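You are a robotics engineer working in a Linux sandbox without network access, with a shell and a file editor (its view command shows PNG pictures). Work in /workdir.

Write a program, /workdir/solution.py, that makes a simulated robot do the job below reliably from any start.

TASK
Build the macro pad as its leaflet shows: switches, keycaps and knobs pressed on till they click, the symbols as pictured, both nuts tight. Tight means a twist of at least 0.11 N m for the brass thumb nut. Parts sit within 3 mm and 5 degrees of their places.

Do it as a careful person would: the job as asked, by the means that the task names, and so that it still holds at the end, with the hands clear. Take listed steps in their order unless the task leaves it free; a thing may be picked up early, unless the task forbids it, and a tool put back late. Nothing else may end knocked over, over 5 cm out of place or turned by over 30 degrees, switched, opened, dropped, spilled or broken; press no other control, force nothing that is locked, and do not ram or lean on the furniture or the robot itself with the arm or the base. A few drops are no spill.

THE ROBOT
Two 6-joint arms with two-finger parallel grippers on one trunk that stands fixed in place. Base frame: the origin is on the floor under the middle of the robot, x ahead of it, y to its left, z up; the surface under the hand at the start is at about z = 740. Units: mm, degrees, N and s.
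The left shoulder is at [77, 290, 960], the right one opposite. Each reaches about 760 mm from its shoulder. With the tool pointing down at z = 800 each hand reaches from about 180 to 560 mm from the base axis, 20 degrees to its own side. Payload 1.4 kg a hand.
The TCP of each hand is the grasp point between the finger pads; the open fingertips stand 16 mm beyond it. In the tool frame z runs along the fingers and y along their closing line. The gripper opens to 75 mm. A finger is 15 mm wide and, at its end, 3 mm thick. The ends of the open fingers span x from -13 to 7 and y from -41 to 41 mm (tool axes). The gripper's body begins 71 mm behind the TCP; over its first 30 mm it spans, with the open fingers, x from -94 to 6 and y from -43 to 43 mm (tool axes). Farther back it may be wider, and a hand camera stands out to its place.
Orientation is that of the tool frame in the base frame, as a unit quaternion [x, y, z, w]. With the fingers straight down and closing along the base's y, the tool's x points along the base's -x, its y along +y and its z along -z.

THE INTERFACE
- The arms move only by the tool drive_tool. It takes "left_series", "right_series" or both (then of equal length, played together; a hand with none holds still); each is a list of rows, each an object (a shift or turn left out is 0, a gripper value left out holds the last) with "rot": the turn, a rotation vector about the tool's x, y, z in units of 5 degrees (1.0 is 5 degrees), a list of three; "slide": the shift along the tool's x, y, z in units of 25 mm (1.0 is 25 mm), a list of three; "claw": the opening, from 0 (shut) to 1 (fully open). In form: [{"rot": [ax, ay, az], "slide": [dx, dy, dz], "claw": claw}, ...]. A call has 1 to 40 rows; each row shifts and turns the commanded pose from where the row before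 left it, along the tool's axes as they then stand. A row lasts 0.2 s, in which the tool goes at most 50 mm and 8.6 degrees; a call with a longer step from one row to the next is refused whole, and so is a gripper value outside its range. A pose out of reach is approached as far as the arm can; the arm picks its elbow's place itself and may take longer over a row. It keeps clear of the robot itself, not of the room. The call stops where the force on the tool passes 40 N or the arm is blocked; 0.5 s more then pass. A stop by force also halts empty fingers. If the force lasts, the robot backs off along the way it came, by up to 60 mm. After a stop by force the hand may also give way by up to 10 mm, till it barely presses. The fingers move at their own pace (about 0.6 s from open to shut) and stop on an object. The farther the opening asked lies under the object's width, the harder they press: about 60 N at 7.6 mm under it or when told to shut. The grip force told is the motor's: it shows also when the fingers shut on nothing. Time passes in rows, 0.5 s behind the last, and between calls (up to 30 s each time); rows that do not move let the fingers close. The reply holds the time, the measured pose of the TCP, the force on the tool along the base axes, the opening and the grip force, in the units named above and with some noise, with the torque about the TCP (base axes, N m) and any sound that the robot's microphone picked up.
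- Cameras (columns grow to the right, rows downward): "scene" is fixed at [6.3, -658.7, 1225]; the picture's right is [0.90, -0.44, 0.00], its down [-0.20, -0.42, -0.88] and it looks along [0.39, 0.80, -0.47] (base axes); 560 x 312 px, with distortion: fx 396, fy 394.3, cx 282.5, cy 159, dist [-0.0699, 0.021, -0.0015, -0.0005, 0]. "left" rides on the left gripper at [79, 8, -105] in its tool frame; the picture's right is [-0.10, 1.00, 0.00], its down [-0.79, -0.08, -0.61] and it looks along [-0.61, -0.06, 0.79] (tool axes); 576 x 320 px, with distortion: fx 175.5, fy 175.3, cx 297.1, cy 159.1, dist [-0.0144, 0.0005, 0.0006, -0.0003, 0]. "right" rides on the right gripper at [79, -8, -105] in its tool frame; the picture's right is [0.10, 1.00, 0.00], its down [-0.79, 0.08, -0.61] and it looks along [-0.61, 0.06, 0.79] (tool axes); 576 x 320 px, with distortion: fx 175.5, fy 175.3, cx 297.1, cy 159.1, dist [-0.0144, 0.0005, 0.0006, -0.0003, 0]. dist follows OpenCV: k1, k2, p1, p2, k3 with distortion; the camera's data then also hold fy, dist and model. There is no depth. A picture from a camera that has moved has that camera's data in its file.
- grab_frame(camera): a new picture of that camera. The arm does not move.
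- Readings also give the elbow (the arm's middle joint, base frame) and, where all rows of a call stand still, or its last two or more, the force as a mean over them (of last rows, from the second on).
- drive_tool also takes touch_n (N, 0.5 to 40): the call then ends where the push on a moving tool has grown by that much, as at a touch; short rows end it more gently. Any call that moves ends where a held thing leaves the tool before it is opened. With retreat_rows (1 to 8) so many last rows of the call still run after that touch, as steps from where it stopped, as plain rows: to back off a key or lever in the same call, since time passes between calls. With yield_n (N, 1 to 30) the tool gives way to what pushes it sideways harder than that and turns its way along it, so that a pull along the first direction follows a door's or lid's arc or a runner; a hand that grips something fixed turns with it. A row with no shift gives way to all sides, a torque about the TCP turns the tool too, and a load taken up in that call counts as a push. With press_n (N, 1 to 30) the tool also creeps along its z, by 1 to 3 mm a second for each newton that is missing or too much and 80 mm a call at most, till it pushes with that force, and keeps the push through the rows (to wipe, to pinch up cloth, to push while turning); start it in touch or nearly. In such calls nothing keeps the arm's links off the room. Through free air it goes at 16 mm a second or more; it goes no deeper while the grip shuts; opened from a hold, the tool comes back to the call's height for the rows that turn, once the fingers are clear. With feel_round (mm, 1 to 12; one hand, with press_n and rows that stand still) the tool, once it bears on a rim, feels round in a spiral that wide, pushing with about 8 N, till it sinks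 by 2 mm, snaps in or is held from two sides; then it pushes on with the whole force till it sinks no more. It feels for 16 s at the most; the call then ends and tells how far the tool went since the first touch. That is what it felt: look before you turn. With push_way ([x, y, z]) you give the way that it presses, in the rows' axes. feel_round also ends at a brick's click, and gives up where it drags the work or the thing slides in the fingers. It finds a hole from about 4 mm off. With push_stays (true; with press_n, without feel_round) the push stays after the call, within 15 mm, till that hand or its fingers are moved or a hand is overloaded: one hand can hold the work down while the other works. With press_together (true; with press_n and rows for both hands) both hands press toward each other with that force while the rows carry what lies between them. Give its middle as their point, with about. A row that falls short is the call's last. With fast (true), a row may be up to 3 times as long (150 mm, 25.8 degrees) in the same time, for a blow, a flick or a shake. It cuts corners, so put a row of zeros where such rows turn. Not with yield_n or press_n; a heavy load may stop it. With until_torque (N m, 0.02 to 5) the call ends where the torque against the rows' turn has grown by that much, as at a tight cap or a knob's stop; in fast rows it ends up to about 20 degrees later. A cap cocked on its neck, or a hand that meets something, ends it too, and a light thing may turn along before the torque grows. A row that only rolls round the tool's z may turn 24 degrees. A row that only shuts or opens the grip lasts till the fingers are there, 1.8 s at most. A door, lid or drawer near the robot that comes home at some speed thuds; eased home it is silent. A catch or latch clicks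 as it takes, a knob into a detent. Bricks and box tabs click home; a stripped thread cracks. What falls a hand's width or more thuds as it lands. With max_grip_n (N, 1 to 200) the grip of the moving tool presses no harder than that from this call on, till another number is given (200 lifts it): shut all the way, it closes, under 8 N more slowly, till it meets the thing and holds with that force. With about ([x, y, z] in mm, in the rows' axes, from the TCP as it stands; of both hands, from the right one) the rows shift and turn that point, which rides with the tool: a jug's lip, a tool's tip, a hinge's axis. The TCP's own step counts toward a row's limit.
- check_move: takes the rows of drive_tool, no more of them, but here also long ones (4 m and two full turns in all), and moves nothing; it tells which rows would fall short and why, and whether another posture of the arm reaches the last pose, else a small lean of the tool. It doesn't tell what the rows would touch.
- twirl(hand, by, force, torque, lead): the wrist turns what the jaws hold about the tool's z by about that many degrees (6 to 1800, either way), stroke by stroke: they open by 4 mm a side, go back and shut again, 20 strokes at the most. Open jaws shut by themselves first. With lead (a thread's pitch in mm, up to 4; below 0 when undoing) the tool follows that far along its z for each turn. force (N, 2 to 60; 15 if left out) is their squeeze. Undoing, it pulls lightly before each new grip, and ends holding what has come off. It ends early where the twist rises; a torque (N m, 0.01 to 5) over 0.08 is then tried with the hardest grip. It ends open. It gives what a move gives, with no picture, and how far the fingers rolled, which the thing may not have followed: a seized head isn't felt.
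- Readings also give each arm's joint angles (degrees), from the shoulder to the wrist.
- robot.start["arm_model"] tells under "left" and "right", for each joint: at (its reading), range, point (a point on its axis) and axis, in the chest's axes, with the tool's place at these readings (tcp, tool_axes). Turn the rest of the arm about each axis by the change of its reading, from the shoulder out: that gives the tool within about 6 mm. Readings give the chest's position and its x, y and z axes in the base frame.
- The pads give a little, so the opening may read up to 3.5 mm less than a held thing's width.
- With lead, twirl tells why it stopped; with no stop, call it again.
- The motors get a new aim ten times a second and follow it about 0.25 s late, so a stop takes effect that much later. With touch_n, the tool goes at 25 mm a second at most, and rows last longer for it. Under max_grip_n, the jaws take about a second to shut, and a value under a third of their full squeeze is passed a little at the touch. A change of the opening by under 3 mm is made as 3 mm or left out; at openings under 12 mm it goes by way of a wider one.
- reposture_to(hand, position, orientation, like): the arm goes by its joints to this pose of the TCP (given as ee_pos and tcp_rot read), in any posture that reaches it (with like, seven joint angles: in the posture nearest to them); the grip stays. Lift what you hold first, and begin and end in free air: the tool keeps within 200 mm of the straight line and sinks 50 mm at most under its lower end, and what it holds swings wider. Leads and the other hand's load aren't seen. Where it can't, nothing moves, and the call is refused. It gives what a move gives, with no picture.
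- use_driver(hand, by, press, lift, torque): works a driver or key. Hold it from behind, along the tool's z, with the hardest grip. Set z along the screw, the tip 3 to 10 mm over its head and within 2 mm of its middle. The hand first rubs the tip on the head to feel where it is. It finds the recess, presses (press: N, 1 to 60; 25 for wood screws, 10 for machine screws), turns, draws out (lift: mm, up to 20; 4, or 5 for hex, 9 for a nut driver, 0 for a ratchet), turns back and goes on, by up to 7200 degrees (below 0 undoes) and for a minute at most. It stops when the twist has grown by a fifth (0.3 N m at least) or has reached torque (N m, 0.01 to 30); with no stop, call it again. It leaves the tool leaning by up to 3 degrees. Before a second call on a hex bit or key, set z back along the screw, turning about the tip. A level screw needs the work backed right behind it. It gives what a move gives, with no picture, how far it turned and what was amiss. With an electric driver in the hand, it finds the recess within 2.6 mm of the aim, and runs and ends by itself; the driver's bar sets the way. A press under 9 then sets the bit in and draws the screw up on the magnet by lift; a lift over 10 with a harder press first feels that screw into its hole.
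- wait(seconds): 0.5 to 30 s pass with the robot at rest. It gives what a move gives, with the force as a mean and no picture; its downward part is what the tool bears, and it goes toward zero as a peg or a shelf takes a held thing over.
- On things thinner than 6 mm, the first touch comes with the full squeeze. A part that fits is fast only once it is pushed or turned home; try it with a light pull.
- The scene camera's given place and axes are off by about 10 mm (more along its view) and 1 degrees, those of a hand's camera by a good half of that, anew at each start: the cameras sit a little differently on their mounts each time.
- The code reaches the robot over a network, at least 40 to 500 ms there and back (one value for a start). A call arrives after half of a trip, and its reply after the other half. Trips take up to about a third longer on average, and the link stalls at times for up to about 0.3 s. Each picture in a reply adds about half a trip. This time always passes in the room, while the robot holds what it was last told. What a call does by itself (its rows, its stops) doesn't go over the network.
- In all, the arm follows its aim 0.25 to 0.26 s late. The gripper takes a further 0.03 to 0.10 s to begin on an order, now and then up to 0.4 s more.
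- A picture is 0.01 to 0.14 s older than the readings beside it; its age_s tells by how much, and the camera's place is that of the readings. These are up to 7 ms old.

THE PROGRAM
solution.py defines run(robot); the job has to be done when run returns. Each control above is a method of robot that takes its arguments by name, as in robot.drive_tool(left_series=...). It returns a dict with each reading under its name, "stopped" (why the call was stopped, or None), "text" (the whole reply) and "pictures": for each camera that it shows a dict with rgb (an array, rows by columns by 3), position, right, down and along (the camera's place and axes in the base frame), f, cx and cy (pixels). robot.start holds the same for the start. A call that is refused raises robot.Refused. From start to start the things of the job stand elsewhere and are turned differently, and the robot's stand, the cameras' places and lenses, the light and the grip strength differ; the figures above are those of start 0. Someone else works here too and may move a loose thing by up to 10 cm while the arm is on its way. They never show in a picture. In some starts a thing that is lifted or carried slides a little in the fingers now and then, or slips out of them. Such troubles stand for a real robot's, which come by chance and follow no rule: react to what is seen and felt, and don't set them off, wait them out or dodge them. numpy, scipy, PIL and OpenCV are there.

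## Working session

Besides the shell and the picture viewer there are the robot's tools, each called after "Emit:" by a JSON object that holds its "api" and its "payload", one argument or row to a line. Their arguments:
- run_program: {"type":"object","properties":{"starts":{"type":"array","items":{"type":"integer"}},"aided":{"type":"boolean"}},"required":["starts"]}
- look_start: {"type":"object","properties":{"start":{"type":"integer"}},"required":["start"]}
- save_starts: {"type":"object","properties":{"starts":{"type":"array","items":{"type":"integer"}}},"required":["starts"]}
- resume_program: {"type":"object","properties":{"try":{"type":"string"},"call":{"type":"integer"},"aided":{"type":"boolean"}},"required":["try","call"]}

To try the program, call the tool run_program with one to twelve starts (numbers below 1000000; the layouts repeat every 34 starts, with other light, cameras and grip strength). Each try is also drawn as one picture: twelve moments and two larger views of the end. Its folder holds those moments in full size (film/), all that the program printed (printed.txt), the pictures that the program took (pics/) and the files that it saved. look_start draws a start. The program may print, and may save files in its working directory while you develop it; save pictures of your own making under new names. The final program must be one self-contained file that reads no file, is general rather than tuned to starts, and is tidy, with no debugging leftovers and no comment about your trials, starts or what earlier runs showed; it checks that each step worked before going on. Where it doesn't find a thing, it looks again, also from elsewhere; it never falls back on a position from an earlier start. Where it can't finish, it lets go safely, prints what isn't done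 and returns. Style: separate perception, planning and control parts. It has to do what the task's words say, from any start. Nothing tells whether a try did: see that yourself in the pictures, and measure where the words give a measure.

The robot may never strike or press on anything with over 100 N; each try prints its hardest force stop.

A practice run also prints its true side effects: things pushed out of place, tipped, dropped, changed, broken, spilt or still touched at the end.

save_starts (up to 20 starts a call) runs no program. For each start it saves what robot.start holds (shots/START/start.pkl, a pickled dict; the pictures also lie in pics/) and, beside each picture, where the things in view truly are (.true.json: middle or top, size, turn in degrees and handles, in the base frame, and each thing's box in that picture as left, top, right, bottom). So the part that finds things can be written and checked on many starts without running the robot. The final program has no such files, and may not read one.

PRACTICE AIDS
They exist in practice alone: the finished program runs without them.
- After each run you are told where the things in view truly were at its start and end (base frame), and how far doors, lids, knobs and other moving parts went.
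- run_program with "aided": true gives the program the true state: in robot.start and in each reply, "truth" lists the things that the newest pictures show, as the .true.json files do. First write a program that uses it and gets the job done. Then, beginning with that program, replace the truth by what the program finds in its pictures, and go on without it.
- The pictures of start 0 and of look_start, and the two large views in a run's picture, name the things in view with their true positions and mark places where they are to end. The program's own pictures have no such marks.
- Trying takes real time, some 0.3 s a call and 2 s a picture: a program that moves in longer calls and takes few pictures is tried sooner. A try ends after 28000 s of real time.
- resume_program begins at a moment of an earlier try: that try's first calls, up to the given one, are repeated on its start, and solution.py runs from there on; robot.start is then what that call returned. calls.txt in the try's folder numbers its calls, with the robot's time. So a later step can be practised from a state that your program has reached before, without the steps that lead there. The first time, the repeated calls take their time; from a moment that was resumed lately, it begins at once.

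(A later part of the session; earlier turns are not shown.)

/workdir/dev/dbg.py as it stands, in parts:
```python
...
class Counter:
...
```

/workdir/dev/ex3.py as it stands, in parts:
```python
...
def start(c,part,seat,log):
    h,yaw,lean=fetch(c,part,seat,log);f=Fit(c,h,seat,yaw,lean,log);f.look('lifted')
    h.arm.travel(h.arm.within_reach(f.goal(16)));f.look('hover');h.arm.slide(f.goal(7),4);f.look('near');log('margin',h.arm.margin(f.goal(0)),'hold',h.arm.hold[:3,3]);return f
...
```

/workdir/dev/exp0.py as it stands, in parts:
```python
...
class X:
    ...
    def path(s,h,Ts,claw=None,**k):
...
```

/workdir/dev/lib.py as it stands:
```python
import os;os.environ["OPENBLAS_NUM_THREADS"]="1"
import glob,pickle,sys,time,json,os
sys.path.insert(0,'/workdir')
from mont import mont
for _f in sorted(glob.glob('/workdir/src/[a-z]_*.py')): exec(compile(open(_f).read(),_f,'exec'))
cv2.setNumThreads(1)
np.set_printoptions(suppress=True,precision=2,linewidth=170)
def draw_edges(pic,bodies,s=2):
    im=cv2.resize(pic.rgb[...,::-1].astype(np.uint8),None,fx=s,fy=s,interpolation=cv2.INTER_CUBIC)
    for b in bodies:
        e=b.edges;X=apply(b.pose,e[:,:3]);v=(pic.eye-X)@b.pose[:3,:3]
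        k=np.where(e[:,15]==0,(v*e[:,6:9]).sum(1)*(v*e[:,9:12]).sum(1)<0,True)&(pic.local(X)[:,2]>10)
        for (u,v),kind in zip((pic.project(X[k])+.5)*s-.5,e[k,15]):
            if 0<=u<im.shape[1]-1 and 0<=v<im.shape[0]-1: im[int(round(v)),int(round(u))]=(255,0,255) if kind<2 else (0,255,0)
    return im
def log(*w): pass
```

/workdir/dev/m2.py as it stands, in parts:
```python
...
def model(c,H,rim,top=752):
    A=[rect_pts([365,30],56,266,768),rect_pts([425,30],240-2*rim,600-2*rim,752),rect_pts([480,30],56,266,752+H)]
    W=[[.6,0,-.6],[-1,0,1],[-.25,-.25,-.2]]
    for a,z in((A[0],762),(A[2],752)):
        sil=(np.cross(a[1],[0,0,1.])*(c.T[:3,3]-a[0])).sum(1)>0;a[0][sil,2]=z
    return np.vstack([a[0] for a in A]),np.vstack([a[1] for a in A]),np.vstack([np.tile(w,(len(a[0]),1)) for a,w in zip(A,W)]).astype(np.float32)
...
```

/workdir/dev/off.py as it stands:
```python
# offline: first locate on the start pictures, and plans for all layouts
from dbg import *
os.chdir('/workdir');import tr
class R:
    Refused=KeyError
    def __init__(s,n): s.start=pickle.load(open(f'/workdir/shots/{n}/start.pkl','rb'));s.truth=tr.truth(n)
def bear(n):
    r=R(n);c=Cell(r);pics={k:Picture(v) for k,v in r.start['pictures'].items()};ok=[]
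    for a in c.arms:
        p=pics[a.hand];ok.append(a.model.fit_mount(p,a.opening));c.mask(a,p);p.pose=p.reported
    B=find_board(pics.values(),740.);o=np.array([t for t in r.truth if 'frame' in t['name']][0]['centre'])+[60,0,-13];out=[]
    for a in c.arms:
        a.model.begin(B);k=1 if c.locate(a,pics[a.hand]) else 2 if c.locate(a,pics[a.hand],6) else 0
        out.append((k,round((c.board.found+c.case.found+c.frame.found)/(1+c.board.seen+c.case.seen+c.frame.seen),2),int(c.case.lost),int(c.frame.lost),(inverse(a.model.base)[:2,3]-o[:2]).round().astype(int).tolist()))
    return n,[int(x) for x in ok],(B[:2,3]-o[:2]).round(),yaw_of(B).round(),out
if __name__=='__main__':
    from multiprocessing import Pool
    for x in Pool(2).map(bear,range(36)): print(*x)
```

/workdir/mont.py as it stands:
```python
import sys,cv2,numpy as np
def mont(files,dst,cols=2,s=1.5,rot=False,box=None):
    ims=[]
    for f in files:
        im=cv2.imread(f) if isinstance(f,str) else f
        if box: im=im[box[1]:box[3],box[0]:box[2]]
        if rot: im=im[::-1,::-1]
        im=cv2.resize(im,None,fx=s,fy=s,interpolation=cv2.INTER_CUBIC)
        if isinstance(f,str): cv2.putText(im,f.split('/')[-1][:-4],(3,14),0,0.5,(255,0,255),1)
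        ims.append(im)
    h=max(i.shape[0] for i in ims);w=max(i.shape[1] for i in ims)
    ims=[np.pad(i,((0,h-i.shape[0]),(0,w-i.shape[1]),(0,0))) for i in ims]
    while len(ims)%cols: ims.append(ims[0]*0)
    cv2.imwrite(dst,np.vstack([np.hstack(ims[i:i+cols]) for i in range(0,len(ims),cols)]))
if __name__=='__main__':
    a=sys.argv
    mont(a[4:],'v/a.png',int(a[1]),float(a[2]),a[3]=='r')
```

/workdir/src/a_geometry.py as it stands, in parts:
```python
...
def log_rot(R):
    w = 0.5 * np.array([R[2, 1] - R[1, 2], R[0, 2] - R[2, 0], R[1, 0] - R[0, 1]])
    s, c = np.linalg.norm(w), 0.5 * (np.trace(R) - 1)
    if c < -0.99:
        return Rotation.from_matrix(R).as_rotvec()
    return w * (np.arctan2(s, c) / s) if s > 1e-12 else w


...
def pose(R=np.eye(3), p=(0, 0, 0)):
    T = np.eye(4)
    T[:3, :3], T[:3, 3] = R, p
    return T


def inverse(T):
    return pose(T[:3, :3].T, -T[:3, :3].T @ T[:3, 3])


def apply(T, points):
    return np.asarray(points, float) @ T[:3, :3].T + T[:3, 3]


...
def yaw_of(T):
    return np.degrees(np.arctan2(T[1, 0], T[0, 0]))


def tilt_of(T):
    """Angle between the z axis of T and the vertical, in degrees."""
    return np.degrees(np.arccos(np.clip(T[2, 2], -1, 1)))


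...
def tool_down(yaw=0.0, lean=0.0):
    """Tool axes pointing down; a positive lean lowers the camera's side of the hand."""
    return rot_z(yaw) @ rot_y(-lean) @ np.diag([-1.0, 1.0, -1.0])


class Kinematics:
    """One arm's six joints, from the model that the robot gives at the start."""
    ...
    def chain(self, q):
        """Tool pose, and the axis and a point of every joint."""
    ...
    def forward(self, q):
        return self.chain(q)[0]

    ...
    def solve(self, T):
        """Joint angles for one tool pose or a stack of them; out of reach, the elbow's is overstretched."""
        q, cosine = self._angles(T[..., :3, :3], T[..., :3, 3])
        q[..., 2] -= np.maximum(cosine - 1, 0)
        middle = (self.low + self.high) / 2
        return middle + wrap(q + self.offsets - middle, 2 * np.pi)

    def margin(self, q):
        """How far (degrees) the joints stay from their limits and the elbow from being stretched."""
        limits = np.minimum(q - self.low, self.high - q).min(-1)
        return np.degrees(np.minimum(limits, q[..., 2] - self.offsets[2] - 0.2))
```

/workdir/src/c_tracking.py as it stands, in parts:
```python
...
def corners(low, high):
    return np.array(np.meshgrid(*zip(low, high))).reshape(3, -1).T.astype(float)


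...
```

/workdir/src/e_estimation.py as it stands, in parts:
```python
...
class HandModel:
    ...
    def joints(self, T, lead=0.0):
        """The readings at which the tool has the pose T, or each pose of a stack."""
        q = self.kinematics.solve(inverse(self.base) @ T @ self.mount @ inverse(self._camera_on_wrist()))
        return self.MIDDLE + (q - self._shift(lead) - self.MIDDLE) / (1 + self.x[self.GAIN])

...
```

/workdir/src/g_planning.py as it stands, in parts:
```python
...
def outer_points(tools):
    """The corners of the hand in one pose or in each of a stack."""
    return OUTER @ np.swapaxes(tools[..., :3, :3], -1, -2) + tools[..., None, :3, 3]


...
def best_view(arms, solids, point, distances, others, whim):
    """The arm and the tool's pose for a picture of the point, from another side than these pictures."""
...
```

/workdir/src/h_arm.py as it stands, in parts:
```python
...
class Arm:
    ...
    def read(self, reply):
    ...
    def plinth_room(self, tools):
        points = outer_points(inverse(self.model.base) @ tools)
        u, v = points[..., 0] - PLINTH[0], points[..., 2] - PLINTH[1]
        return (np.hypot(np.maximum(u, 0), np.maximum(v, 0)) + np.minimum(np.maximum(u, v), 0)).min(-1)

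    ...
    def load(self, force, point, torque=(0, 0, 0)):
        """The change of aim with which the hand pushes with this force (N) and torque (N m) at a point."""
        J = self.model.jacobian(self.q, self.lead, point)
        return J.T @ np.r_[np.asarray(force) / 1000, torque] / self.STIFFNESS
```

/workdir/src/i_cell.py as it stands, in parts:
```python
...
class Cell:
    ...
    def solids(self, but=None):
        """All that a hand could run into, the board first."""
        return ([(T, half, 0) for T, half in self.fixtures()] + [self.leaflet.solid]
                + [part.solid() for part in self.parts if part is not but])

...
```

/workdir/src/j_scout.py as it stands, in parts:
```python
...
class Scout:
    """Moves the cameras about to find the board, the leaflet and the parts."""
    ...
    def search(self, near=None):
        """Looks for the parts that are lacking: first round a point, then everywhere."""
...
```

```bash
cd /workdir; grep -n -E "reach" runs/033_start17/log.txt runs/033_start32/log.txt runs/033_start26/log.txt | cut -c1-330 | head -20; head -5 runs/033_start15/calls.txt | cut -c1-300
```

```text
runs/033_start17/log.txt:9:28 reply left hand out of reach, approached as far as the arm can: row 14 (row 14: the arm would meet the robot's body; short by 6.0 mm and 4.0 degrees) 
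runs/033_start17/log.txt:10:28 TROUBLE the left arm was stopped: out of reach 
runs/033_start17/log.txt:11:36 reply left hand out of reach, approached as far as the arm can: row 11 (row 11: the arm would meet the robot's body; short by 7.0 mm and 3.0 degrees) 
runs/033_start17/log.txt:12:36 TROUBLE the left arm was stopped: out of reach 
runs/033_start17/log.txt:13:44 reply left hand out of reach, approached as far as the arm can: row 14 (row 14: the arm would meet the robot's body; short by 10.0 mm and 6.0 degrees) 
runs/033_start17/log.txt:14:44 TROUBLE the left arm was stopped: out of reach 
runs/033_start17/log.txt:15:52 reply left hand out of reach, approached as far as the arm can: row 12 (row 12: the arm would meet the robot's body; short by 8.0 mm and 5.0 degrees) 
runs/033_start17/log.txt:16:52 TROUBLE the left arm was stopped: out of reach 
runs/033_start17/log.txt:17:62 reply left hand out of reach, approached as far as the arm can: row 4 (row 4: the arm would meet the robot's body; short by 12.0 mm and 3.0 degrees) 
runs/033_start17/log.txt:18:62 TROUBLE the left arm was stopped: out of reach 
runs/033_start17/log.txt:19:89 reply right hand out of reach, approached as far as the arm can: row 14 (row 14: the arm would meet the robot's body; short by 6.0 mm and 3.0 degrees) 
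runs/033_start17/log.txt:20:89 TROUBLE the right arm was stopped: out of reach 
runs/033_start17/log.txt:21:98 reply left hand out of reach, approached as far as the arm can: row 16 (row 16: the arm would meet the robot's body; short by 9.0 mm and 7.0 degrees) 
runs/033_start17/log.txt:22:98 TROUBLE the left arm was stopped: out of reach 
runs/033_start17/log.txt:23:106 reply left hand out of reach, approached as far as the arm can: row 14 (row 14: the arm would meet the robot's body; short by 7.0 mm and 2.0 degrees) 
runs/033_start17/log.txt:24:106 TROUBLE the left arm was stopped: out of reach 
runs/033_start17/log.txt:27:113 reply left hand out of reach, approached as far as the arm can: row 14 (row 14: the arm would meet the robot's body; short by 9.0 mm and 6.0 degrees) 
runs/033_start17/log.txt:28:113 TROUBLE the left arm was stopped: out of reach 
runs/033_start17/log.txt:29:121 reply left hand out of reach, approached as far as the arm can: row 16 (row 16: the arm would meet the robot's body; short by 9.0 mm and 7.0 degrees) 
runs/033_start17/log.txt:30:121 TROUBLE the left arm was stopped: out of reach 
1 2.6 s drive_tool
2 5.3 s drive_tool
3 5.4 s grab_frame
4 8.2 s drive_tool
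5 8.4 s grab_frame
```

```bash
cd /workdir; cat dev/dry.py; cat dev/data.py; sed -n 20,32p runs/033_start15/calls.txt; ls runs/033_start15 | head -30
```

```text
from off import *
def dry(n):
    r=R(n);j=Job(r);c=j.cell;o=np.array([t for t in r.truth if 'frame' in t['name']][0]['centre'])+[60,0,-13];out=[];t0=time.process_time()
    for a in c.arms: a.model.begin(pose(p=o))
    c.leaflet.stand((220,0),0)
    for t in r.truth:
        k=[k for k in KINDS if k.name in t['name']]
        if k:
            p=np.array(t['centre'])-o;Rm=rot_z(t['yaw'])@rot_x(t['tilt']);T=resting(k[0],Rm,p);T[2,3]=max(T[2,3],p[2]);c.parts.append(Part(k[0],T))
    def move(part,grip,tool):
        T=tool@grip.hold;rest=min(part.kind.rests,key=lambda r:abs(r-tilt_of(T))-6*(r==0));Rm=T[:3,:3]
        if tilt_of(T)%180>.1: Rm=turn(unit(np.cross(UP,Rm[:,2])),np.radians(rest-tilt_of(T)))@Rm
        out.append(f'm{tilt_of(part.pose):.0f}>{tilt_of(T):.0f}');part.pose=resting(part.kind,Rm,T[:3,3])
    j.move=move;j.free_hands=lambda:None;j.scout.search=lambda *a:None
    Handling.take=lambda s,p,g:setattr(s.arm,'held',p);Cell.use=lambda s,a:None
    def fit(s):
        m=s.arm.margin(Fitting.goal(s,0)) if 0 else 0
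        s.part.seat=s.seat;s.arm.held=None;c.update_case()
    Fitting.fit=fit
    def drag(s,y,target,yaw,lean):
        stud,pivot=apply(c.case.pose,[(0,y,0),(0,-y,0)]);along=unit(target-pivot)*np.sign(y);c.case.pose=pose(np.c_[np.cross(along,UP),along,UP],target-y*along);out.append(f'd{lean:.0f}')
    Dragging.drag=drag
    def on(s): c.framed=True;c.update_case()
    Framing.put_on=on;Tightening.tighten=lambda s:None
    def lg(tag,*w):
        if tag=='plan fit': out.append(f'{w[0].kind.name[0]}{w[2]:.0f}')
        if tag=='TROUBLE': out.append('!'+str(w[0])[:9].replace(' ',''));j.failures+=4
        if tag=='plan frame': out.append(f'F{w[0]:.0f}')
        if tag=='plan stroke': out.append(f'S{w[1]:.0f}/{w[2]-w[3]:.0f}')
    lib.log=lg;lib.print=lambda *a:None
    for name,step in j.steps()[2:]:
        if not j.persist(step): out.append('XX'+name.replace(' ','')[:7])
    return f'{n} x{o[0]+55:.0f} {len(c.parts)} '+' '.join(out)+f' t{time.process_time()-t0:.0f}'
if __name__=='__main__':
    from multiprocessing import Pool
    for x in Pool(2).imap(dry,list(map(int,sys.argv[1:]))): print(x,flush=True)
from ex import *
def load(s,run='018'):
    X=pickle.load(open(f'/workdir/runs/{run}_start{s}/data.pkl','rb'))
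    for d in X['D']: d['pic']=topic(d)
    return X
def topic(d):
    p=Picture.__new__(Picture);p.rgb=d['rgb'].astype(np.float32);p.height,p.width=p.rgb.shape[:2];p.K,p.dist,p.pose=d['K'],d['dist'],d['pose']
    p.hidden=np.unpackbits(d['hidden'])[:p.height*p.width].reshape(p.height,p.width);p.located=d['located'];return p
STARTS=[7,10,26,2,13,31,8,20,5,18]
def crop(p,P,mm=17,size=150,label=''):
    uv=p.project(P);r=mm*p.K[0,0]/p.local(P)[2]
    u,v=np.meshgrid(np.linspace(-r,r,size)+uv[0],np.linspace(-r,r,size)+uv[1])
    im=cv2.remap(p.rgb.astype(np.uint8),u.astype(np.float32),v.astype(np.float32),cv2.INTER_CUBIC)[...,::-1].copy()
    im=np.clip(im*min(2.5,110/np.median(p.rgb)),0,255).astype(np.uint8)
    cv2.putText(im,label,(2,10),0,0.35,(255,0,255),1);return im
def views_of(X,t,tags=('close',),maxd=200,own=False):
    out=[]
    for d in X['D']:
        p=d['pic']
        if d['tag'] not in tags or not d['located']: continue
        if own and not np.array_equal(d['part']['p'],t['p']): continue
        if not any(u['name']==t['name'] and np.linalg.norm(u['p']-t['p'])<2 for u in d['truth']): continue
        l=p.local(t['p'])
        if np.linalg.norm(l)>maxd or l[2]<50 or (p.eye-t['p'])[2]<.45*np.linalg.norm(l): continue
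        if p.shows(p.project(t['p']+corners((-10,)*3,(10,)*3))[None]).all(): out.append(p)
    return out
def kind_of(t): return [k for k in KINDS if k.name in t['name']][0]
def show(p,k,T,size=110):
    P=Patch(p,T[:3,3]);g,st=P.explain(k,T);f=lambda im:cv2.resize(np.clip(np.moveaxis(im,0,-1)*100,0,255).astype(np.uint8)[...,::-1],(size,size),interpolation=cv2.INTER_CUBIC)
    return [f(P._cut(np.zeros((1,2)))[0]),f(P.draw(k,T,st[0]))]
20 37.3 s grab_frame
21 39.8 s drive_tool
22 40.0 s grab_frame
23 42.2 s drive_tool
24 42.4 s grab_frame
25 49.7 s drive_tool
26 53.8 s drive_tool
27 53.9 s grab_frame
28 57.6 s drive_tool
29 57.8 s grab_frame
30 60.4 s drive_tool
31 62.1 s drive_tool
32 65.8 s drive_tool
0000.ck
0020.ck
0100.ck
0185.ck
calls.txt
film
film.png
log.txt
pics
pics.pk
printed.txt
solution.py
```

```bash
cd /workdir; cat > dev/bv.py <<'E'
from lib import *
import __main__
for S,ck in ((15,'0020'),(17,None),(32,None)):
    d=f'/workdir/runs/033_start{S}/';ck=sorted(glob.glob(d+'*.ck'))[1]
    n,job,steps,origin=pickle.load(open(ck,'rb'));c=job.cell
    for p in sorted(Scout.SURVEY,key=lambda p:p[1]<0)[:9]:
        arm,tool=best_view(c.arms,c.solids(),p,Scout.FAR,(),job.whim)
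        if arm is None: print(p,None);continue
        B=inverse(arm.model.base)@tool;q=arm.model.joints(tool);F=arm.kinematics.forward(q)
        print(S,p,arm.hand,B[:3,3].round(),F[:3,3].round(),'yaw',round(yaw_of(tool@pose(tool_down()))),'tilt',round(180-tilt_of(tool)),'room',round(float(arm.plinth_room(tool))),np.degrees(q).round(), outer_points(F)[:,0].min().round())
E
cd dev; python bv.py; grep -n -i "plinth\|body" /workdir/dev/*.py | grep -v "Body" | head
```

```text
15 [ 0. 70.  0.] right [338. 104. 874.] [336. 122. 881.] yaw 60 tilt 10 room 132 [56. 57. 42. 68. 88. -3.] 253.0
15 [  0. 200.   0.] right [303. 216. 850.] [297. 236. 861.] yaw 45 tilt 30 room 37 [67. 58. 48. 43. 99. 20.] 172.0
15 [  0. 330.   0.] left [380. 450. 868.] [363. 442. 866.] yaw -75 tilt 10 room 179 [ -23.   22.  104.   60.   80. -101.] 317.0
15 [-150.  330.    0.] left [221. 447. 869.] [208. 435. 868.] yaw -60 tilt 10 room 23 [ -39.   -7.  136.   56.   80. -102.] 136.0
15 [-150.  200.    0.] right [232. 204. 864.] [225. 220. 874.] yaw 105 tilt 20 room 30 [ 71.  59.  41.  60.  77. -32.] 163.0
15 [-150.   70.    0.] right [197. 161. 882.] [192. 179. 890.] yaw -15 tilt 0 room 20 [69. 53. 48. 75. 87. 84.] 92.0
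15 [140.  70.   0.] right [478.  56. 848.] [481.  74. 860.] yaw 75 tilt 30 room 257 [ 38.  54.  57.  42.  71. -32.] 405.0
15 [140. 200.   0.] left [517. 316. 868.] [497. 317. 864.] yaw -75 tilt 10 room 315 [ -0.  46.  67.  71.  80. -78.] 452.0
15 [140. 330.   0.] left [510. 440. 868.] [490. 436. 864.] yaw -60 tilt 10 room 286 [-16.  50.  60.  74.  80. -78.] 422.0
17 [ 0. 70.  0.] right [345.  64. 879.] [342.  69. 879.] yaw -15 tilt 10 room 116 [51. 47. 60. 69. 98. 65.] 222.0
17 [  0. 200.   0.] right [324. 156. 871.] [319. 161. 872.] yaw 30 tilt 20 room 78 [ 61.  58.  42.  63. 100.  30.] 190.0
17 [  0. 330.   0.] left [361. 352. 872.] [365. 353. 872.] yaw -90 tilt 10 room 160 [ -6.  11. 116.  52.  82. -96.] 315.0
17 [-150.  330.    0.] left [200. 299. 878.] [205. 298. 876.] yaw 0 tilt 0 room 32 [  1. -14. 141.  53.  91.   2.] 106.0
17 [-150.  200.    0.] right [228. 141. 879.] [223. 145. 879.] yaw 105 tilt 10 room 27 [ 71.  51.  53.  68.  85. -34.] 155.0
17 [-150.   70.    0.] right [191.  56. 879.] [188.  61. 878.] yaw 0 tilt 10 room 27 [68. 27. 93. 56. 98. 67.] 71.0
17 [140.  70.   0.] right [493.  -8. 870.] [491.  -1. 871.] yaw 75 tilt 20 room 283 [ 34.  58.  42.  65.  78. -40.] 429.0
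17 [140. 200.   0.] left [511. 222. 873.] [515. 221. 873.] yaw -105 tilt 10 room 298 [ 12.  45.  66.  68.  82. -92.] 447.0
17 [140. 330.   0.] left [501. 351. 873.] [505. 350. 872.] yaw -90 tilt 10 room 300 [ -4.  41.  72.  66.  82. -93.] 455.0
32 [ 0. 70.  0.] right [342.  68. 876.] [337.  72. 877.] yaw -30 tilt 10 room 115 [50. 47. 60. 71. 97. 79.] 226.0
32 [  0. 200.   0.] right [322. 145. 867.] [317. 149. 867.] yaw 30 tilt 20 room 73 [60. 54. 52. 58. 97. 28.] 191.0
32 [  0. 330.   0.] left [388. 360. 879.] [372. 358. 877.] yaw -90 tilt 10 room 187 [ -8.  17. 108.  60.  80. -98.] 329.0
32 [-150.  330.    0.] left [226. 361. 880.] [211. 355. 877.] yaw -75 tilt 10 room 25 [-15. -18. 142.  59.  80. -90.] 161.0
32 [-150.  200.    0.] right [225. 133. 876.] [219. 136. 877.] yaw 90 tilt 10 room 24 [ 70.  48.  59.  64.  84. -21.] 174.0
32 [-150.   70.    0.] right [185.  48. 876.] [179.  50. 877.] yaw 0 tilt 10 room 21 [68. 25. 96. 55. 96. 67.] 66.0
32 [140.  70.   0.] right [498. -17. 866.] [496. -11. 867.] yaw 75 tilt 20 room 287 [ 32.  57.  45.  63.  74. -42.] 439.0
32 [140. 200.   0.] right [474. 104. 853.] [471. 109. 855.] yaw 60 tilt 30 room 224 [ 43.  61.  43.  47.  79. -16.] 376.0
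32 [140. 330.   0.] left [515. 354. 879.] [500. 353. 877.] yaw -75 tilt 10 room 315 [ -5.  45.  64.  72.  80. -80.] 450.0
/workdir/dev/bv.py:10:        print(S,p,arm.hand,B[:3,3].round(),F[:3,3].round(),'yaw',round(yaw_of(tool@pose(tool_down()))),'tilt',round(180-tilt_of(tool)),'room',round(float(arm.plinth_room(tool))),np.degrees(q).round(), outer_points(F)[:,0].min().round())
```

View /workdir/runs/033_start15/film.png

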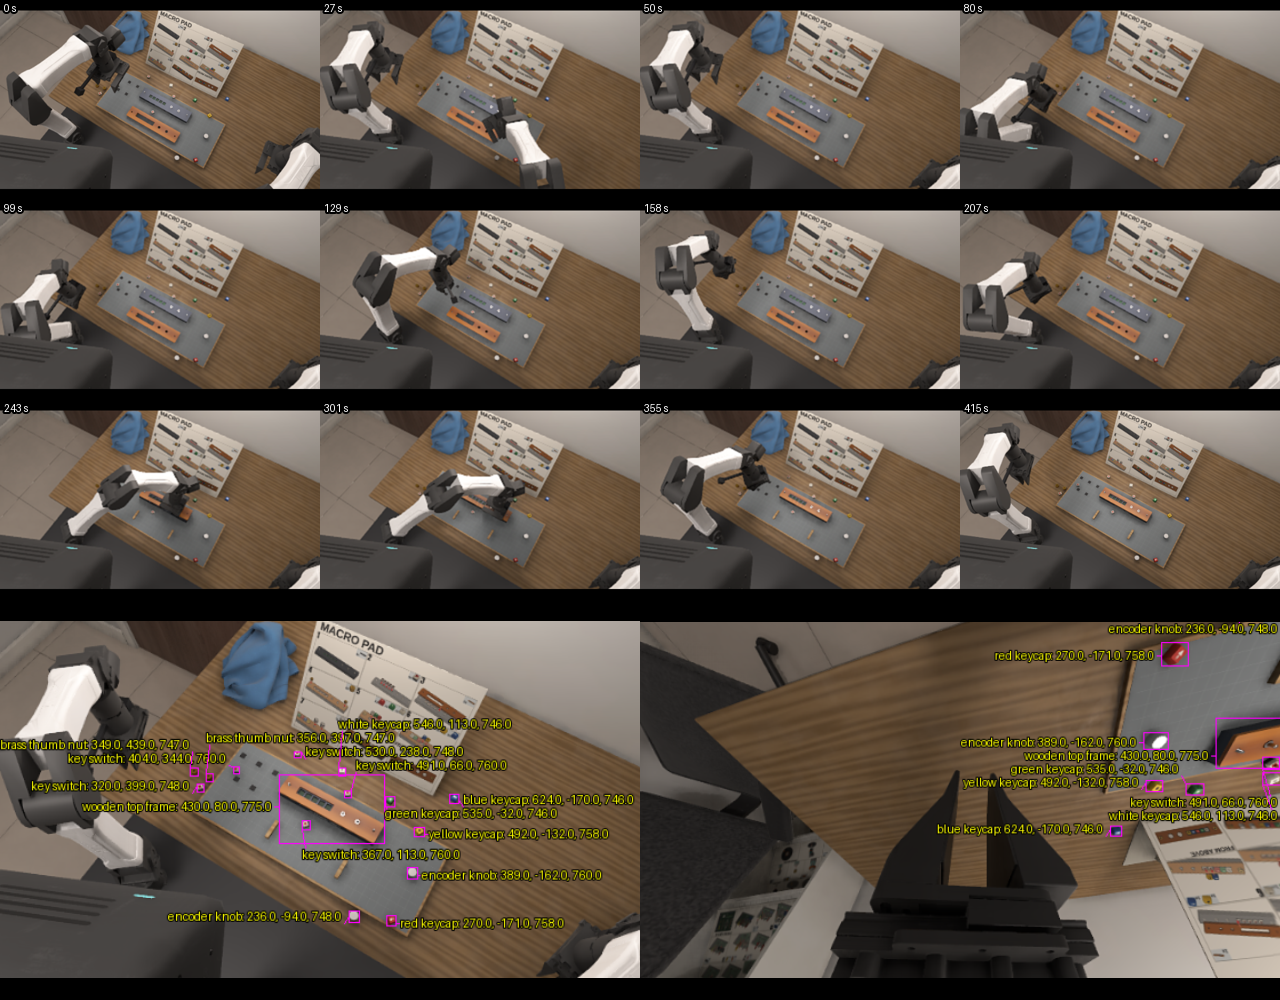

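```bash
cd /workdir; cat > solution.py <<'E'
import sys;sys.path.insert(0,'/workdir/dev')
from dbg import *
def run(robot):
    k=Kinematics(robot.start,'left');rng=np.random.default_rng(1);out=[]
    def rows(A,Ts):
        R=[]
        for T in Ts:
            s=inverse(A)@T;R.append({'rot':(np.degrees(log_rot(s[:3,:3]))/5).tolist(),'slide':(s[:3,3]/25).tolist()});A=T
        return R
    for i in range(330):
        y=rng.uniform(-50,520);z=rng.uniform(745,900);lean=rng.choice([-25,-12,0,0,10,10,20,30,38])
        az=np.degrees(np.arctan2(y-290,150));yaw=az*.7+rng.uniform(-125,125)
        R=tool_down(yaw,lean);Ts=[pose(tool_down(yaw/2,lean),(330,(y+135)/2,930)),pose(R,(330,y,z))]+[pose(R,(x,y,z)) for x in range(320,120,-8)]
        try: r=robot.check_move(left_series=rows(k.tool,Ts))
        except robot.Refused as e: print(e);continue
        out.append((Ts,r['text']))
        if i<3: print(r['text'][:900])
    pickle.dump(out,open('probe.pkl','wb'))
E
```

```text
(no output)
```

Emit:
{"api": "run_program", "payload": {
  "starts": [15]
}}

```text
start 15: the program ran to its end; ended at 57 s after 330 calls; force stops 0; side effects: none; picture: runs/034_start15/film.png
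truly, at the start (base frame, mm): wooden top frame middle [315.0, 80.0, 765.0], turned -90.0 degrees; key switch middle [320.0, 399.0, 748.0], turned 142.0 degrees; key switch middle [404.0, 344.0, 760.0], turned 123.0 degrees; key switch middle [530.0, 238.0, 748.0], turned -75.0 degrees; key switch middle [491.0, 66.0, 760.0], turned 129.0 degrees; key switch middle [367.0, 113.0, 760.0], turned 142.0 degrees; brass thumb nut middle [349.0, 439.0, 747.0], turned -158.0 degrees; brass thumb nut middle [356.0, 397.0, 747.0], turned -143.0 degrees; white keycap middle [546.0, 113.0, 746.0], turned 25.0 degrees; green keycap middle [535.0, -32.0, 746.0], turned 80.0 degrees; red keycap middle [270.0, -171.0, 758.0], turned -40.0 degrees; blue keycap middle [624.0, -170.0, 746.0], turned -89.0 degrees; yellow keycap middle [492.0, -132.0, 758.0], turned -117.0 degrees; encoder knob middle [236.0, -94.0, 748.0], turned -166.0 degrees; encoder knob middle [389.0, -162.0, 760.0], turned -45.0 degrees; macro pad board middle [375.0, 80.0, 751.0], turned -90.0 degrees
truly, at the end (base frame, mm): wooden top frame middle [315.0, 80.0, 765.0], turned -90.0 degrees; key switch middle [320.0, 399.0, 748.0], turned 142.0 degrees; key switch middle [404.0, 344.0, 760.0], turned 123.0 degrees; key switch middle [530.0, 238.0, 748.0], turned -75.0 degrees; key switch middle [491.0, 66.0, 760.0], turned 129.0 degrees; key switch middle [367.0, 113.0, 760.0], turned 142.0 degrees; brass thumb nut middle [349.0, 439.0, 747.0], turned -158.0 degrees; brass thumb nut middle [356.0, 397.0, 747.0], turned -143.0 degrees; white keycap middle [546.0, 113.0, 746.0], turned 25.0 degrees; green keycap middle [535.0, -32.0, 746.0], turned 80.0 degrees; red keycap middle [270.0, -171.0, 758.0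], turned -40.0 degrees; blue keycap middle [624.0, -170.0, 746.0], turned -89.0 degrees; yellow keycap middle [492.0, -132.0, 758.0], turned -117.0 degrees; encoder knob middle [236.0, -94.0, 748.0], turned -166.0 degrees; encoder knob middle [389.0, -162.0, 760.0], turned -45.0 degrees; macro pad board middle [375.0, 80.0, 751.0], turned -90.0 degrees
left hand would fall short: row 19, 20, 21, 22, 23, 24, 25, 26, 27 (row 19: the arm would meet the robot's body; short by 6.0 mm and 0.0 degrees; no clear posture reaches the last pose from here)
left hand would fall short: row 18, 19, 20, 21, 22, 23, 24, 25, 26, 27 (row 18: the arm would meet the robot's body; short by 6.0 mm and 0.0 degrees; no clear posture reaches the last pose from here)
left hand would fall short: row 19, 20, 21, 22, 23, 24, 25, 26, 27 (row 19: the arm would meet the robot's body; short by 8.0 mm and 0.0 degrees; no clear posture reaches the last pose from here)
```

```bash
cd /workdir/dev; cat > pb.py <<'E'
from lib import *
import re
st=pickle.load(open('/workdir/shots/15/start.pkl','rb'));k=Kinematics(st,'left')
D=pickle.load(open('/workdir/runs/034_start15/probe.pkl','rb'));E=[]
for Ts,t in D:
    m=re.search(r'\(row (\d+): ([^;]*);',t)
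    if not m: E.append(('none',Ts[-1]));continue
    i=int(m[1])-1;E.append((m[2] if i>1 else 'early '+m[2],Ts[i]))
import collections;print(collections.Counter(e[0] for e in E))
print(k.points.round())
def room(T):
    p=outer_points(T);u,v=p[:,0]-160,p[:,2]-860
    return (np.hypot(np.maximum(u,0),np.maximum(v,0))+np.minimum(np.maximum(u,v),0)).min()
B=[T for w,T in E if 'body' in w and 'early' not in w]
r=np.array([room(T) for T in B]);print(np.quantile(r,[0,.1,.25,.5,.75,.9,1]).round())
for T,x in sorted(zip(B,r),key=lambda e:-e[1])[:45]:
    print(round(x),T[:3,3].round(),'yaw',round(yaw_of(T@pose(tool_down()))),'lean',round(np.degrees(np.arcsin(T[2,0]))),np.degrees(k.solve(T)).round(),round(k.margin(k.solve(T))))
E
python pb.py
```

```text
Counter({"the arm would meet the robot's body": 253, 'none': 32, 'early joint 6 at its end (1 is at the shoulder)': 20, 'early joint 4 at its end (1 is at the shoulder)': 15, 'joint 6 at its end (1 is at the shoulder)': 10})
[[  60.  300.  919.]
 [  80.  298.  960.]
 [  86.  297. 1224.]
 [ 334.  267. 1258.]
 [ 372.  263. 1184.]
 [ 332.  267. 1149.]]
[-51. -12.  -4.   3.  11.  17.  61.]
61 [232. 278. 895.] yaw -14 lean -10 [  8. -19. 139.  50.  89.  -6.] 36
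43 [224. 443. 894.] yaw 43 lean -38 [-41. -37. 155.  25.  91.   2.] 20
40 [216. 267. 864.] yaw -13 lean 0 [ 12.  -9. 140.  49.  90.  -1.] 35
38 [216. 226. 895.] yaw -26 lean -10 [ 26. -19. 139.  50.  90.  -1.] 36
33 [224. 156. 831.] yaw -154 lean 0 [  53.   -3.  144.   39.   90. -101.] 17
31 [224.  -6. 821.] yaw -136 lean -10 [ 64.  25. 110.  41.  80. -72.] 46
30 [208. 294. 844.] yaw -16 lean 0 [  5.  -9. 145.  43.  90. -10.] 30
30 [224. 392. 868.] yaw 48 lean -20 [-27. -23. 149.  36.  97.  19.] 26
28 [216. 423. 858.] yaw 34 lean -30 [-39. -31. 158.  23.  87.  -5.] 17
27 [224. 358. 821.] yaw 127 lean -10 [-24. -10. 152.  41. 100. 103.] 15
27 [224. 448. 810.] yaw 139 lean -10 [-46.   3. 143.  35. 100.  93.] 25
23 [176. 455. 900.] yaw 75 lean -30 [-47. -34. 149.  39. 104.  25.] 26
22 [240. 120. 805.] yaw -140 lean -10 [ 48.  10. 136.  34.  80. -92.] 26
22 [232. -41. 792.] yaw -131 lean -20 [ 61.  32. 107.  34.  71. -68.] 50
22 [224. 293. 806.] yaw 101 lean -10 [ -2. -10. 155.  36. 100.  99.] 19
22 [224.  52. 806.] yaw -100 lean -10 [ 58.  18. 125.  29.  83. -41.] 50
22 [224. -31. 773.] yaw -98 lean -38 [ 57.  25. 133.  -8.  66. -35.] 42
21 [152. 169. 898.] yaw -77 lean -38 [ 40. -53. 157.  44.  68. -31.] 18
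21 [128. 413. 897.] yaw -48 lean 0 [-40. -33. 147.  66.  90. -88.] 22
21 [208. 305. 865.] yaw 32 lean -10 [ -5. -24. 149.  46.  95.  27.] 26
20 [224. 356. 776.] yaw 96 lean -30 [ -4.   2. 157.  22. 120.  93.] 18
19 [224.   3. 838.] yaw -104 lean 12 [ 69.  38.  90.  62.  97. -34.] 26
19 [216.   9. 806.] yaw -134 lean -30 [ 54.  22. 122.  31.  61. -78.] 40
18 [224. 222. 805.] yaw -80 lean 0 [ 35.   3. 146.  31.  90. -44.] 29
17 [192. 288. 785.] yaw 2 lean 0 [  3.   0. 156.  24.  90.   5.] 19
17 [216. 209. 838.] yaw -120 lean -10 [ 35. -12. 148.  43.  80. -85.] 27
17 [240. -13. 771.] yaw -100 lean 0 [ 64.  41.  99.  40.  90. -36.] 48
17 [224.  13. 777.] yaw -90 lean 0 [ 64.  36. 107.  37.  90. -26.] 51
17 [224. 416. 788.] yaw 90 lean -10 [-38.   3. 149.  21.  98.  51.] 26
17 [216. -44. 844.] yaw -113 lean 0 [ 70.  35.  89.  55.  90. -43.] 33
17 [224. 200. 752.] yaw -86 lean 0 [ 41.  17. 147.  16.  90. -45.] 28
16 [224. 224. 774.] yaw 80 lean 0 [ 11.   3. 157.  20.  90.  90.] 18
16 [144. 401. 893.] yaw 132 lean -10 [-56. -31. 146.  63. 100.  75.] 25
16 [192. 242. 892.] yaw 100 lean 25 [-24. -27. 154.  60.  66.  74.] 21
16 [168. 322. 892.] yaw -45 lean 0 [  4. -28. 146.  62.  90. -41.] 26
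16 [144. 318. 892.] yaw 71 lean 25 [-46.  -8. 143.  68.  80.  23.] 20
15 [240. 315. 752.] yaw -101 lean 0 [  9.  10. 158.  12.  90. -92.] 17
15 [216.  49. 820.] yaw -72 lean -10 [ 59.  16. 124.  30.  88. -13.] 51
15 [216. 126. 825.] yaw -93 lean 0 [ 55.  10. 131.  38.  90. -38.] 44
15 [200. 304. 862.] yaw 28 lean 0 [ -8. -14. 145.  49.  90.  20.] 30
14 [216. 305. 822.] yaw 87 lean 12 [-27.  -3. 151.  39.  80.  59.] 24
14 [216. 270. 805.] yaw 68 lean 12 [-13.   3. 150.  34.  80.  54.] 25
14 [264. -24. 772.] yaw -122 lean 0 [ 63.  42.  97.  41.  90. -59.] 47
14 [216. 445. 797.] yaw 105 lean -20 [-39.   0. 150.  21. 108.  65.] 25
14 [216. 338. 813.] yaw 65 lean -10 [-18. -12. 155.  30.  97.  47.] 20
```

```bash
cd /workdir/dev; cat >> pb.py <<'E'
print()
def seg(p,a,b):
    t=np.clip((p-a)@(b-a)/((b-a)@(b-a)),0,1);return np.linalg.norm(p-a-t*(b-a))
def feats(T):
    q=k.solve(T);_,ax,P=k.chain(q);cam=apply(T,(79,8,-105));o=outer_points(T)
    return [seg(cam,P[1],P[2]),seg(cam,np.array([60,300,860.]),np.array([60,300,960.])),min(seg(p,P[1],P[2]) for p in o),np.hypot(*(o[:,:2]-(60,300)).T).min(),*cam[[0,2]]]
for T,x in sorted(zip(B,r),key=lambda e:-e[1])[:30]: print(round(x),np.round(feats(T)))
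# free poses
F=[]
for (Ts,t),(w,T) in zip(D,E):
    if 'early' in w: continue
    for U in Ts[2:]:
        if U is T: break
        F.append(feats(U))
F=np.array(F);print(np.quantile(F,[0,.002,.01,.03,.1],axis=0).round())
E
python pb.py | tail -37
```

```text
14 [216. 338. 813.] yaw 65 lean -10 [-18. -12. 155.  30.  97.  47.] 20

61 [ 66.  85.  42.  54. 141. 985.]
43 [ 78.  91.  53.  52. 125. 928.]
40 [ 62.  82.  48.  66. 141. 969.]
38 [ 62.  81.  48.  59. 133. 984.]
33 [249. 265. 136. 155. 298. 936.]
31 [316. 342. 222. 294. 299. 910.]
30 [ 61.  78.  28.  47. 134. 949.]
30 [ 70.  86.  37.  54. 145. 939.]
28 [ 79.  80.  51.  50. 111. 910.]
27 [206. 217. 102. 120. 276. 911.]
27 [235. 245. 158. 177. 292. 900.]
23 [ 69.  87.  39.  51. 137. 951.]
22 [277. 288. 184. 211. 319. 895.]
22 [343. 363. 233. 320. 310. 864.]
22 [197. 203.  99. 117. 234. 896.]
22 [234. 244. 170. 203. 248. 896.]
22 [303. 286. 195. 221. 251. 807.]
21 [ 63.  72.  23.  33. 132. 932.]
21 [ 170.  183.   76.   91.   81. 1002.]
21 [ 59.  74.  42.  50. 123. 955.]
20 [211. 185. 116. 122. 230. 828.]
19 [234. 307. 175. 267. 245. 957.]
19 [320. 323. 219. 268. 306. 857.]
18 [150. 157. 110. 121. 217. 910.]
17 [ 77.  53.  50.  35. 113. 890.]
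17 [197. 212. 119. 135. 271. 928.]
17 [279. 311. 195. 273. 262. 876.]
17 [251. 270. 187. 234. 231. 882.]
17 [162. 156. 113. 135. 215. 878.]
17 [269. 336. 186. 297. 254. 949.]
[[ 56.  61.  31.  32.  15. 783.]
 [ 68.  77.  39.  43.  40. 792.]
 [ 80.  89.  49.  55.  62. 807.]
 [ 96. 104.  63.  73.  92. 833.]
 [126. 139.  88. 101. 138. 863.]]
```

```bash
cd /workdir/dev; cat > pb2.py <<'E'
exec(open('pb.py').read().split('r=np.array([room')[0])
from scipy.optimize import minimize
B=np.array(B);B[:,0,3]+=4
def rooms(x):
    pts=np.vstack([corners((x[0],-x[1],x[2]),(x[3],x[1],x[4])),corners((62,-x[6],-128),(x[5],x[6],x[7])),corners(*WRIST),corners((-4,-41,0),(7,41,16))])
    p=pts@np.swapaxes(B[:,:3,:3],1,2)+B[:,None,:3,3];u,v=p[...,0]-x[8],p[...,2]-x[9]
    a=(np.hypot(np.maximum(u,0),np.maximum(v,0))+np.minimum(np.maximum(u,v),0)).min(1)
    cam=B[:,:3,:3]@(79,8,-105)+B[:,:3,3];b=np.hypot(np.hypot(cam[:,0]-x[10],cam[:,1]-298),np.maximum(cam[:,2]-960,0))-x[11]
    return np.minimum(a,b)
x0=np.array([-94,47,-135,8,-62,98,26,-92,160,860,60,85.])
f=lambda x:(lambda r:np.where(r>0,r**2,.3*np.minimum(r**2,20*abs(r))).sum()+((x-x0)**2).sum()*.2)(rooms(x))
x=minimize(f,x0,method='Powell').x;print(x.round(),np.quantile(rooms(x),[0,.1,.25,.5,.75,.9,.97,1]).round())
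for d in (170,175):
    x=x0.copy();x[8]=d;print(np.quantile(rooms(x),[0,.1,.25,.5,.75,.9,.97,1]).round())
import tr
E
python pb2.py 2>&1 | tail -8; cat ../tr.py; python - <<'E'
import json,glob
L=[]
for n in range(34):
    seen={}
    for f in glob.glob(f'/workdir/shots/{n}/pics/*.true.json'):
        d=json.load(open(f));d=d if isinstance(d,list) else d.get('things',d)
        for t in d:
            if any(k in t['name'] for k in('switch','nut','cap','knob')): seen[tuple(t['centre'])]=t['name']
    L+=[(k[0],k[1],k[2],n,v) for k,v in seen.items()]
print(sorted(L)[:14])
E
```

```text
 [  80.  298.  960.]
 [  86.  297. 1224.]
 [ 334.  267. 1258.]
 [ 372.  263. 1184.]
 [ 332.  267. 1149.]]
[ -91.   63. -141.    3.  -33.   96.   21. -117.  162.  872.   57.   86.] [-60. -14.  -7.  -2.   1.   4.   8.  13.]
[-53. -17. -10.  -3.   5.  11.  17.  33.]
[-58. -20. -13.  -6.   1.   7.  16.  31.]
import json,sys,glob
def truth(s):
    T={}
    out=[]
    for c in ('scene','left','right'):
        for t in json.load(open(f'shots/{s}/pics/000_{c}.true.json'))['things']:
            k=(t['name'],tuple(t['centre']))
            if k not in T: T[k]=t
    return sorted(T.values(),key=lambda t:t['name'])
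if __name__=='__main__':
    for s in sys.argv[1:]:
        print('--',s)
        print('; '.join(f"{t['name'].replace('keycap','K').replace('key switch','SW').replace('brass thumb ','').replace('encoder ','').replace('macro pad ','').replace('wooden top ','')} {[int(x) for x in t['centre']]} y{int(t['yaw'])}"+(f" T{t['tilt']}" if t['tilt'] else '') for t in truth(s)))
[(206.0, -265.0, 746.0, 11, 'blue keycap'), (208.0, -336.0, 746.0, 29, 'red keycap'), (211.0, -48.0, 746.0, 5, 'green keycap'), (212.0, -268.0, 746.0, 17, 'red keycap'), (215.0, -26.0, 747.0, 17, 'key switch'), (215.0, 293.0, 747.0, 11, 'key switch'), (218.0, 244.0, 747.0, 6, 'brass thumb nut'), (219.0, -264.0, 746.0, 6, 'red keycap'), (220.0, 17.0, 746.0, 5, 'white keycap'), (222.0, 68.0, 747.0, 20, 'key switch'), (223.0, 87.0, 748.0, 17, 'key switch'), (228.0, 104.0, 748.0, 12, 'encoder knob'), (229.0, 19.0, 747.0, 30, 'key switch'), (229.0, 124.0, 748.0, 32, 'key switch')]
```

```bash
cd /workdir; grep -v "^[0-9]* inspect" runs/033_start0/log.txt | cut -c1-200 | sed -n 8,50p; echo; grep -v "^[0-9]* inspect" runs/033_start26/log.txt | cut -c1-200 | sed -n 8,60p
```

```text
58 spots (2.80 (17 162)) (2.70 (-10 -240)) (2.70 (-140 100)) (2.40 (-12 -290)) (2.40 (150 10)) (2.30 (-107 -295)) (1.80 (150 -45)) (1.70 (45 -282)) (1.50 (-17 322)) (1.50 (112 160)) (1.40 (100 335)) (
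83 locate 1 ((19 68) (136 154) (230 259)) [-0.5 1.0 0.5][0.0 -0.1 0.1] 
91 locate 1 ((113 137) (166 223) (0 0)) [-3.9 -2.7 1.8][-0.2 0.8 -0.2] 
95 locate 1 ((143 153) (46 48) (39 39)) [-0.4 -0.8 3.7][0.5 -0.9 0.2] 
117 locate 1 ((57 75) (158 234) (38 54)) [1.1 2.5 0.1][0.2 -0.3 0.0] 
128 spots (1.90 (175 -37)) (1.20 (147 12)) (1.10 (-132 -40)) (0.80 (-97 125)) (0.60 (-92 -60)) 
133 locate 1 ((194 197) (157 179) (219 236)) [3.5 3.1 3.7][1.0 -0.8 0.4] 
135 spots 
135 spots 
135 stock (green keycap [-138.1 101.8 -5.3]y-125t0 nut [16.3 163.1 7.1]y0t0 switch [112.2 162.1 8.3]y77t0 switch [117.1 89.3 8.3]y81t0 switch [151.7 -49.2 -3.6]y49t77 white keycap [103.3 -180.7 6.2]y9
135 DONE finding the parts clock 422 real 304 cpu 84
135 plan drag 1 [17.0 -117.8 20.0] 0.00 right -60.0 0.00 
147 plan drag 0 [17.0 117.1 20.0] 0.00 left -120 0.00 
158 plan drag 1 [17.0 -115.5 20.0] 0.00 right -60.0 0.00 
163 locate 1 ((99 101) (30 69) (48 50)) [-0.2 1.7 1.0][-0.1 -0.0 0.1] 
167 locate 1 ((89 91) (26 65) (38 47)) [0.1 0.6 -0.1][-0.0 0.0 -0.0] 
172 plan drag 1 [17.0 -116.2 20.0] 0.00 right -60.0 0.00 
175 locate 1 ((99 101) (29 69) (50 50)) [-0.5 0.9 0.7][0.0 0.0 0.1] 
183 plan drag 1 [17.0 -116.7 20.0] 0.00 right -60.0 0.00 
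187 locate 1 ((99 102) (31 70) (50 50)) [-0.1 0.6 1.3][-0.0 -0.1 0.1] 
193 locate 1 ((89 92) (29 65) (39 48)) [0.1 -0.3 0.0][0.1 0.1 -0.1] 
198 plan drag 1 [17.0 -116.8 20.0] 0.00 right -60.0 0.00 
203 locate 1 ((97 100) (31 69) (48 48)) [0.8 0.5 0.2][-0.1 -0.0 -0.1] 
208 locate 1 ((88 94) (28 66) (40 48)) [-0.3 -1.7 -0.3][-0.1 0.3 -0.1] 
213 plan drag 1 [17.0 -116.9 20.0] 0.00 right -60.0 0.00 
218 locate 1 ((98 100) (31 69) (48 50)) [0.1 0.4 0.6][0.0 -0.0 -0.0] 
221 locate 1 ((88 92) (28 66) (39 48)) [-0.6 0.5 0.0][0.0 0.2 0.1] 
226 plan drag 1 [17.0 -116.8 20.0] 0.00 right -60.0 0.00 
230 locate 1 ((98 101) (30 70) (50 50)) [-0.3 0.6 0.3][0.0 0.1 0.0] 
241 plan drag 1 [17.0 -117.1 20.0] 0.00 right -60.0 0.00 
245 locate 1 ((96 100) (31 69) (50 50)) [0.2 -0.3 0.4][0.0 0.1 -0.1] 
251 locate 1 ((89 92) (29 66) (41 49)) [-0.3 0.7 0.3][-0.0 0.0 0.1] 
256 plan drag 1 [17.0 -117.1 20.0] 0.00 right -60.0 0.00 
270 locate 1 ((87 91) (28 66) (43 48)) [0.1 -0.5 -0.1][-0.1 0.1 -0.1] 
275 plan drag 1 [17.0 -117.3 20.0] 0.00 right -60.0 0.00 
280 locate 1 ((96 100) (31 69) (50 50)) [0.2 0.1 0.4][-0.0 0.1 -0.0] 
289 locate 1 ((89 92) (29 66) (46 50)) [-0.3 0.9 0.4][0.0 -0.0 0.1] 
294 plan drag 1 [17.0 -117.4 20.0] 0.00 right -60.0 0.00 
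298 locate 1 ((97 100) (29 70) (50 54)) [-0.4 1.3 -0.2][-0.0 0.1 0.0] 
302 locate 1 ((87 92) (29 66) (48 50)) [0.3 -0.0 0.6][0.1 0.0 -0.1] 
307 plan drag 1 [17.0 -117.4 20.1] 0.00 right -60.0 0.00 
312 locate 1 ((96 99) (30 69) (50 50)) [0.4 0.3 0.9][0.1 -0.1 0.0] 
316 locate 1 ((89 92) (30 67) (49 50)) [-0.2 0.2 -0.3][-0.1 0.1 -0.0] 

20 DONE finding the board clock 40 real 24 cpu 3
27 locate 1 ((151 163) (0 0) (16 18)) [1.2 2.9 1.6][-0.6 -1.2 0.5] 
49 reply right hand out of reach, approached as far as the arm can: row 12 (row 12: the arm would meet the robot's body; short by 11.0 mm and 3.0 degrees) 
49 TROUBLE the right arm was stopped: out of reach 
78 locate 1 ((89 94) (0 0) (20 64)) [-0.6 -0.2 0.0][0.1 0.0 -0.1] 
79 reply right hand out of reach, approached as far as the arm can: row 15 (row 15: the arm would meet the robot's body; short by 7.0 mm and 3.0 degrees) 
79 TROUBLE the right arm was stopped: out of reach 
109 reply right hand out of reach, approached as far as the arm can: row 12 (row 12: the arm would meet the robot's body; short by 12.0 mm and 3.0 degrees) 
109 TROUBLE the right arm was stopped: out of reach 
139 reply right hand out of reach, approached as far as the arm can: row 8 (row 8: the arm would meet the robot's body; short by 11.0 mm and 2.0 degrees) 
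139 TROUBLE the right arm was stopped: out of reach 
169 reply right hand out of reach, approached as far as the arm can: row 4 (row 4: the arm would meet the robot's body; short by 5.0 mm and 4.0 degrees) 
169 TROUBLE the right arm was stopped: out of reach 
200 reply right hand out of reach, approached as far as the arm can: row 12 (row 12: the arm would meet the robot's body; short by 10.0 mm and 4.0 degrees) 
200 TROUBLE the right arm was stopped: out of reach 
210 locate 1 ((143 152) (0 0) (19 49)) [-0.2 -0.2 0.1][-0.1 0.0 0.2] 
232 reply right hand out of reach, approached as far as the arm can: row 5 (row 5: the arm would meet the robot's body; short by 11.0 mm and 0.0 degrees) 
232 TROUBLE the right arm was stopped: out of reach 
269 locate 1 ((95 96) (0 40) (0 0)) [-0.2 0.9 0.1][0.0 0.0 0.1] 
271 spots (2.80 (-67 -215)) (2.70 (-160 -152)) (2.70 (-7 -317)) (2.60 (-135 -12)) (2.60 (-147 230)) (2.50 (-142 -332)) (1.70 (-145 72)) (1.60 (100 212)) (1.60 (27 -240)) (1.40 (155 290)) (1.40 (-50 33
338 locate 1 ((174 177) (67 89) (27 68)) [0.6 -1.2 -0.1][0.1 -0.1 -0.3] 
352 spots (1.20 (-92 97)) (0.90 (-87 -52)) (0.80 (-97 127)) (0.70 (87 -27)) (0.70 (85 -45)) 
366 spots (1.00 (87 -25)) (0.70 (85 -45)) 
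406 spots (1.00 (87 -25)) (0.70 (-127 -10)) (0.70 (85 -45)) (0.50 (72 277)) (0.50 (-7 -305)) (0.50 (-137 97)) (0.50 (17 -257)) (0.50 (47 -137)) (0.50 (22 127)) (0.50 (-122 190)) (0.40 (-7 -325)) (0.40
419 locate 1 ((164 207) (221 238) (75 178)) [-0.3 -0.5 -1.1][-0.3 0.0 -0.1] 
421 spots (0.70 (-127 -10)) (0.70 (87 -27)) (0.70 (85 -45)) (0.60 (-7 -305)) (0.50 (32 -247)) (0.50 (50 -137)) (0.50 (-137 97)) (0.50 (102 282)) (0.50 (-122 192)) (0.50 (17 -257)) (0.50 (-7 -325)) (0.
424 spots (1.00 (87 -25)) (0.70 (-127 -10)) (0.60 (85 -45)) (0.60 (-7 -305)) (0.50 (32 -247)) (0.50 (47 -137)) (0.50 (-137 97)) (0.50 (102 282)) (0.50 (17 -257)) (0.50 (-122 192)) (0.50 (-7 -325)) (0.
424 stock (knob [125.5 -19.6 -3.4]y0t0 switch [105.1 205.3 8.4]y3t0 switch [150.7 289.8 -3.2]y-2t0 switch [12.2 325.8 -3.3]y82t0 switch [-50.7 339.7 -3.3]y15t0 nut [-148.7 230.1 -4.9]y0t0 knob [-144.8
424 DONE finding the parts clock 1479 real 1014 cpu 367
```

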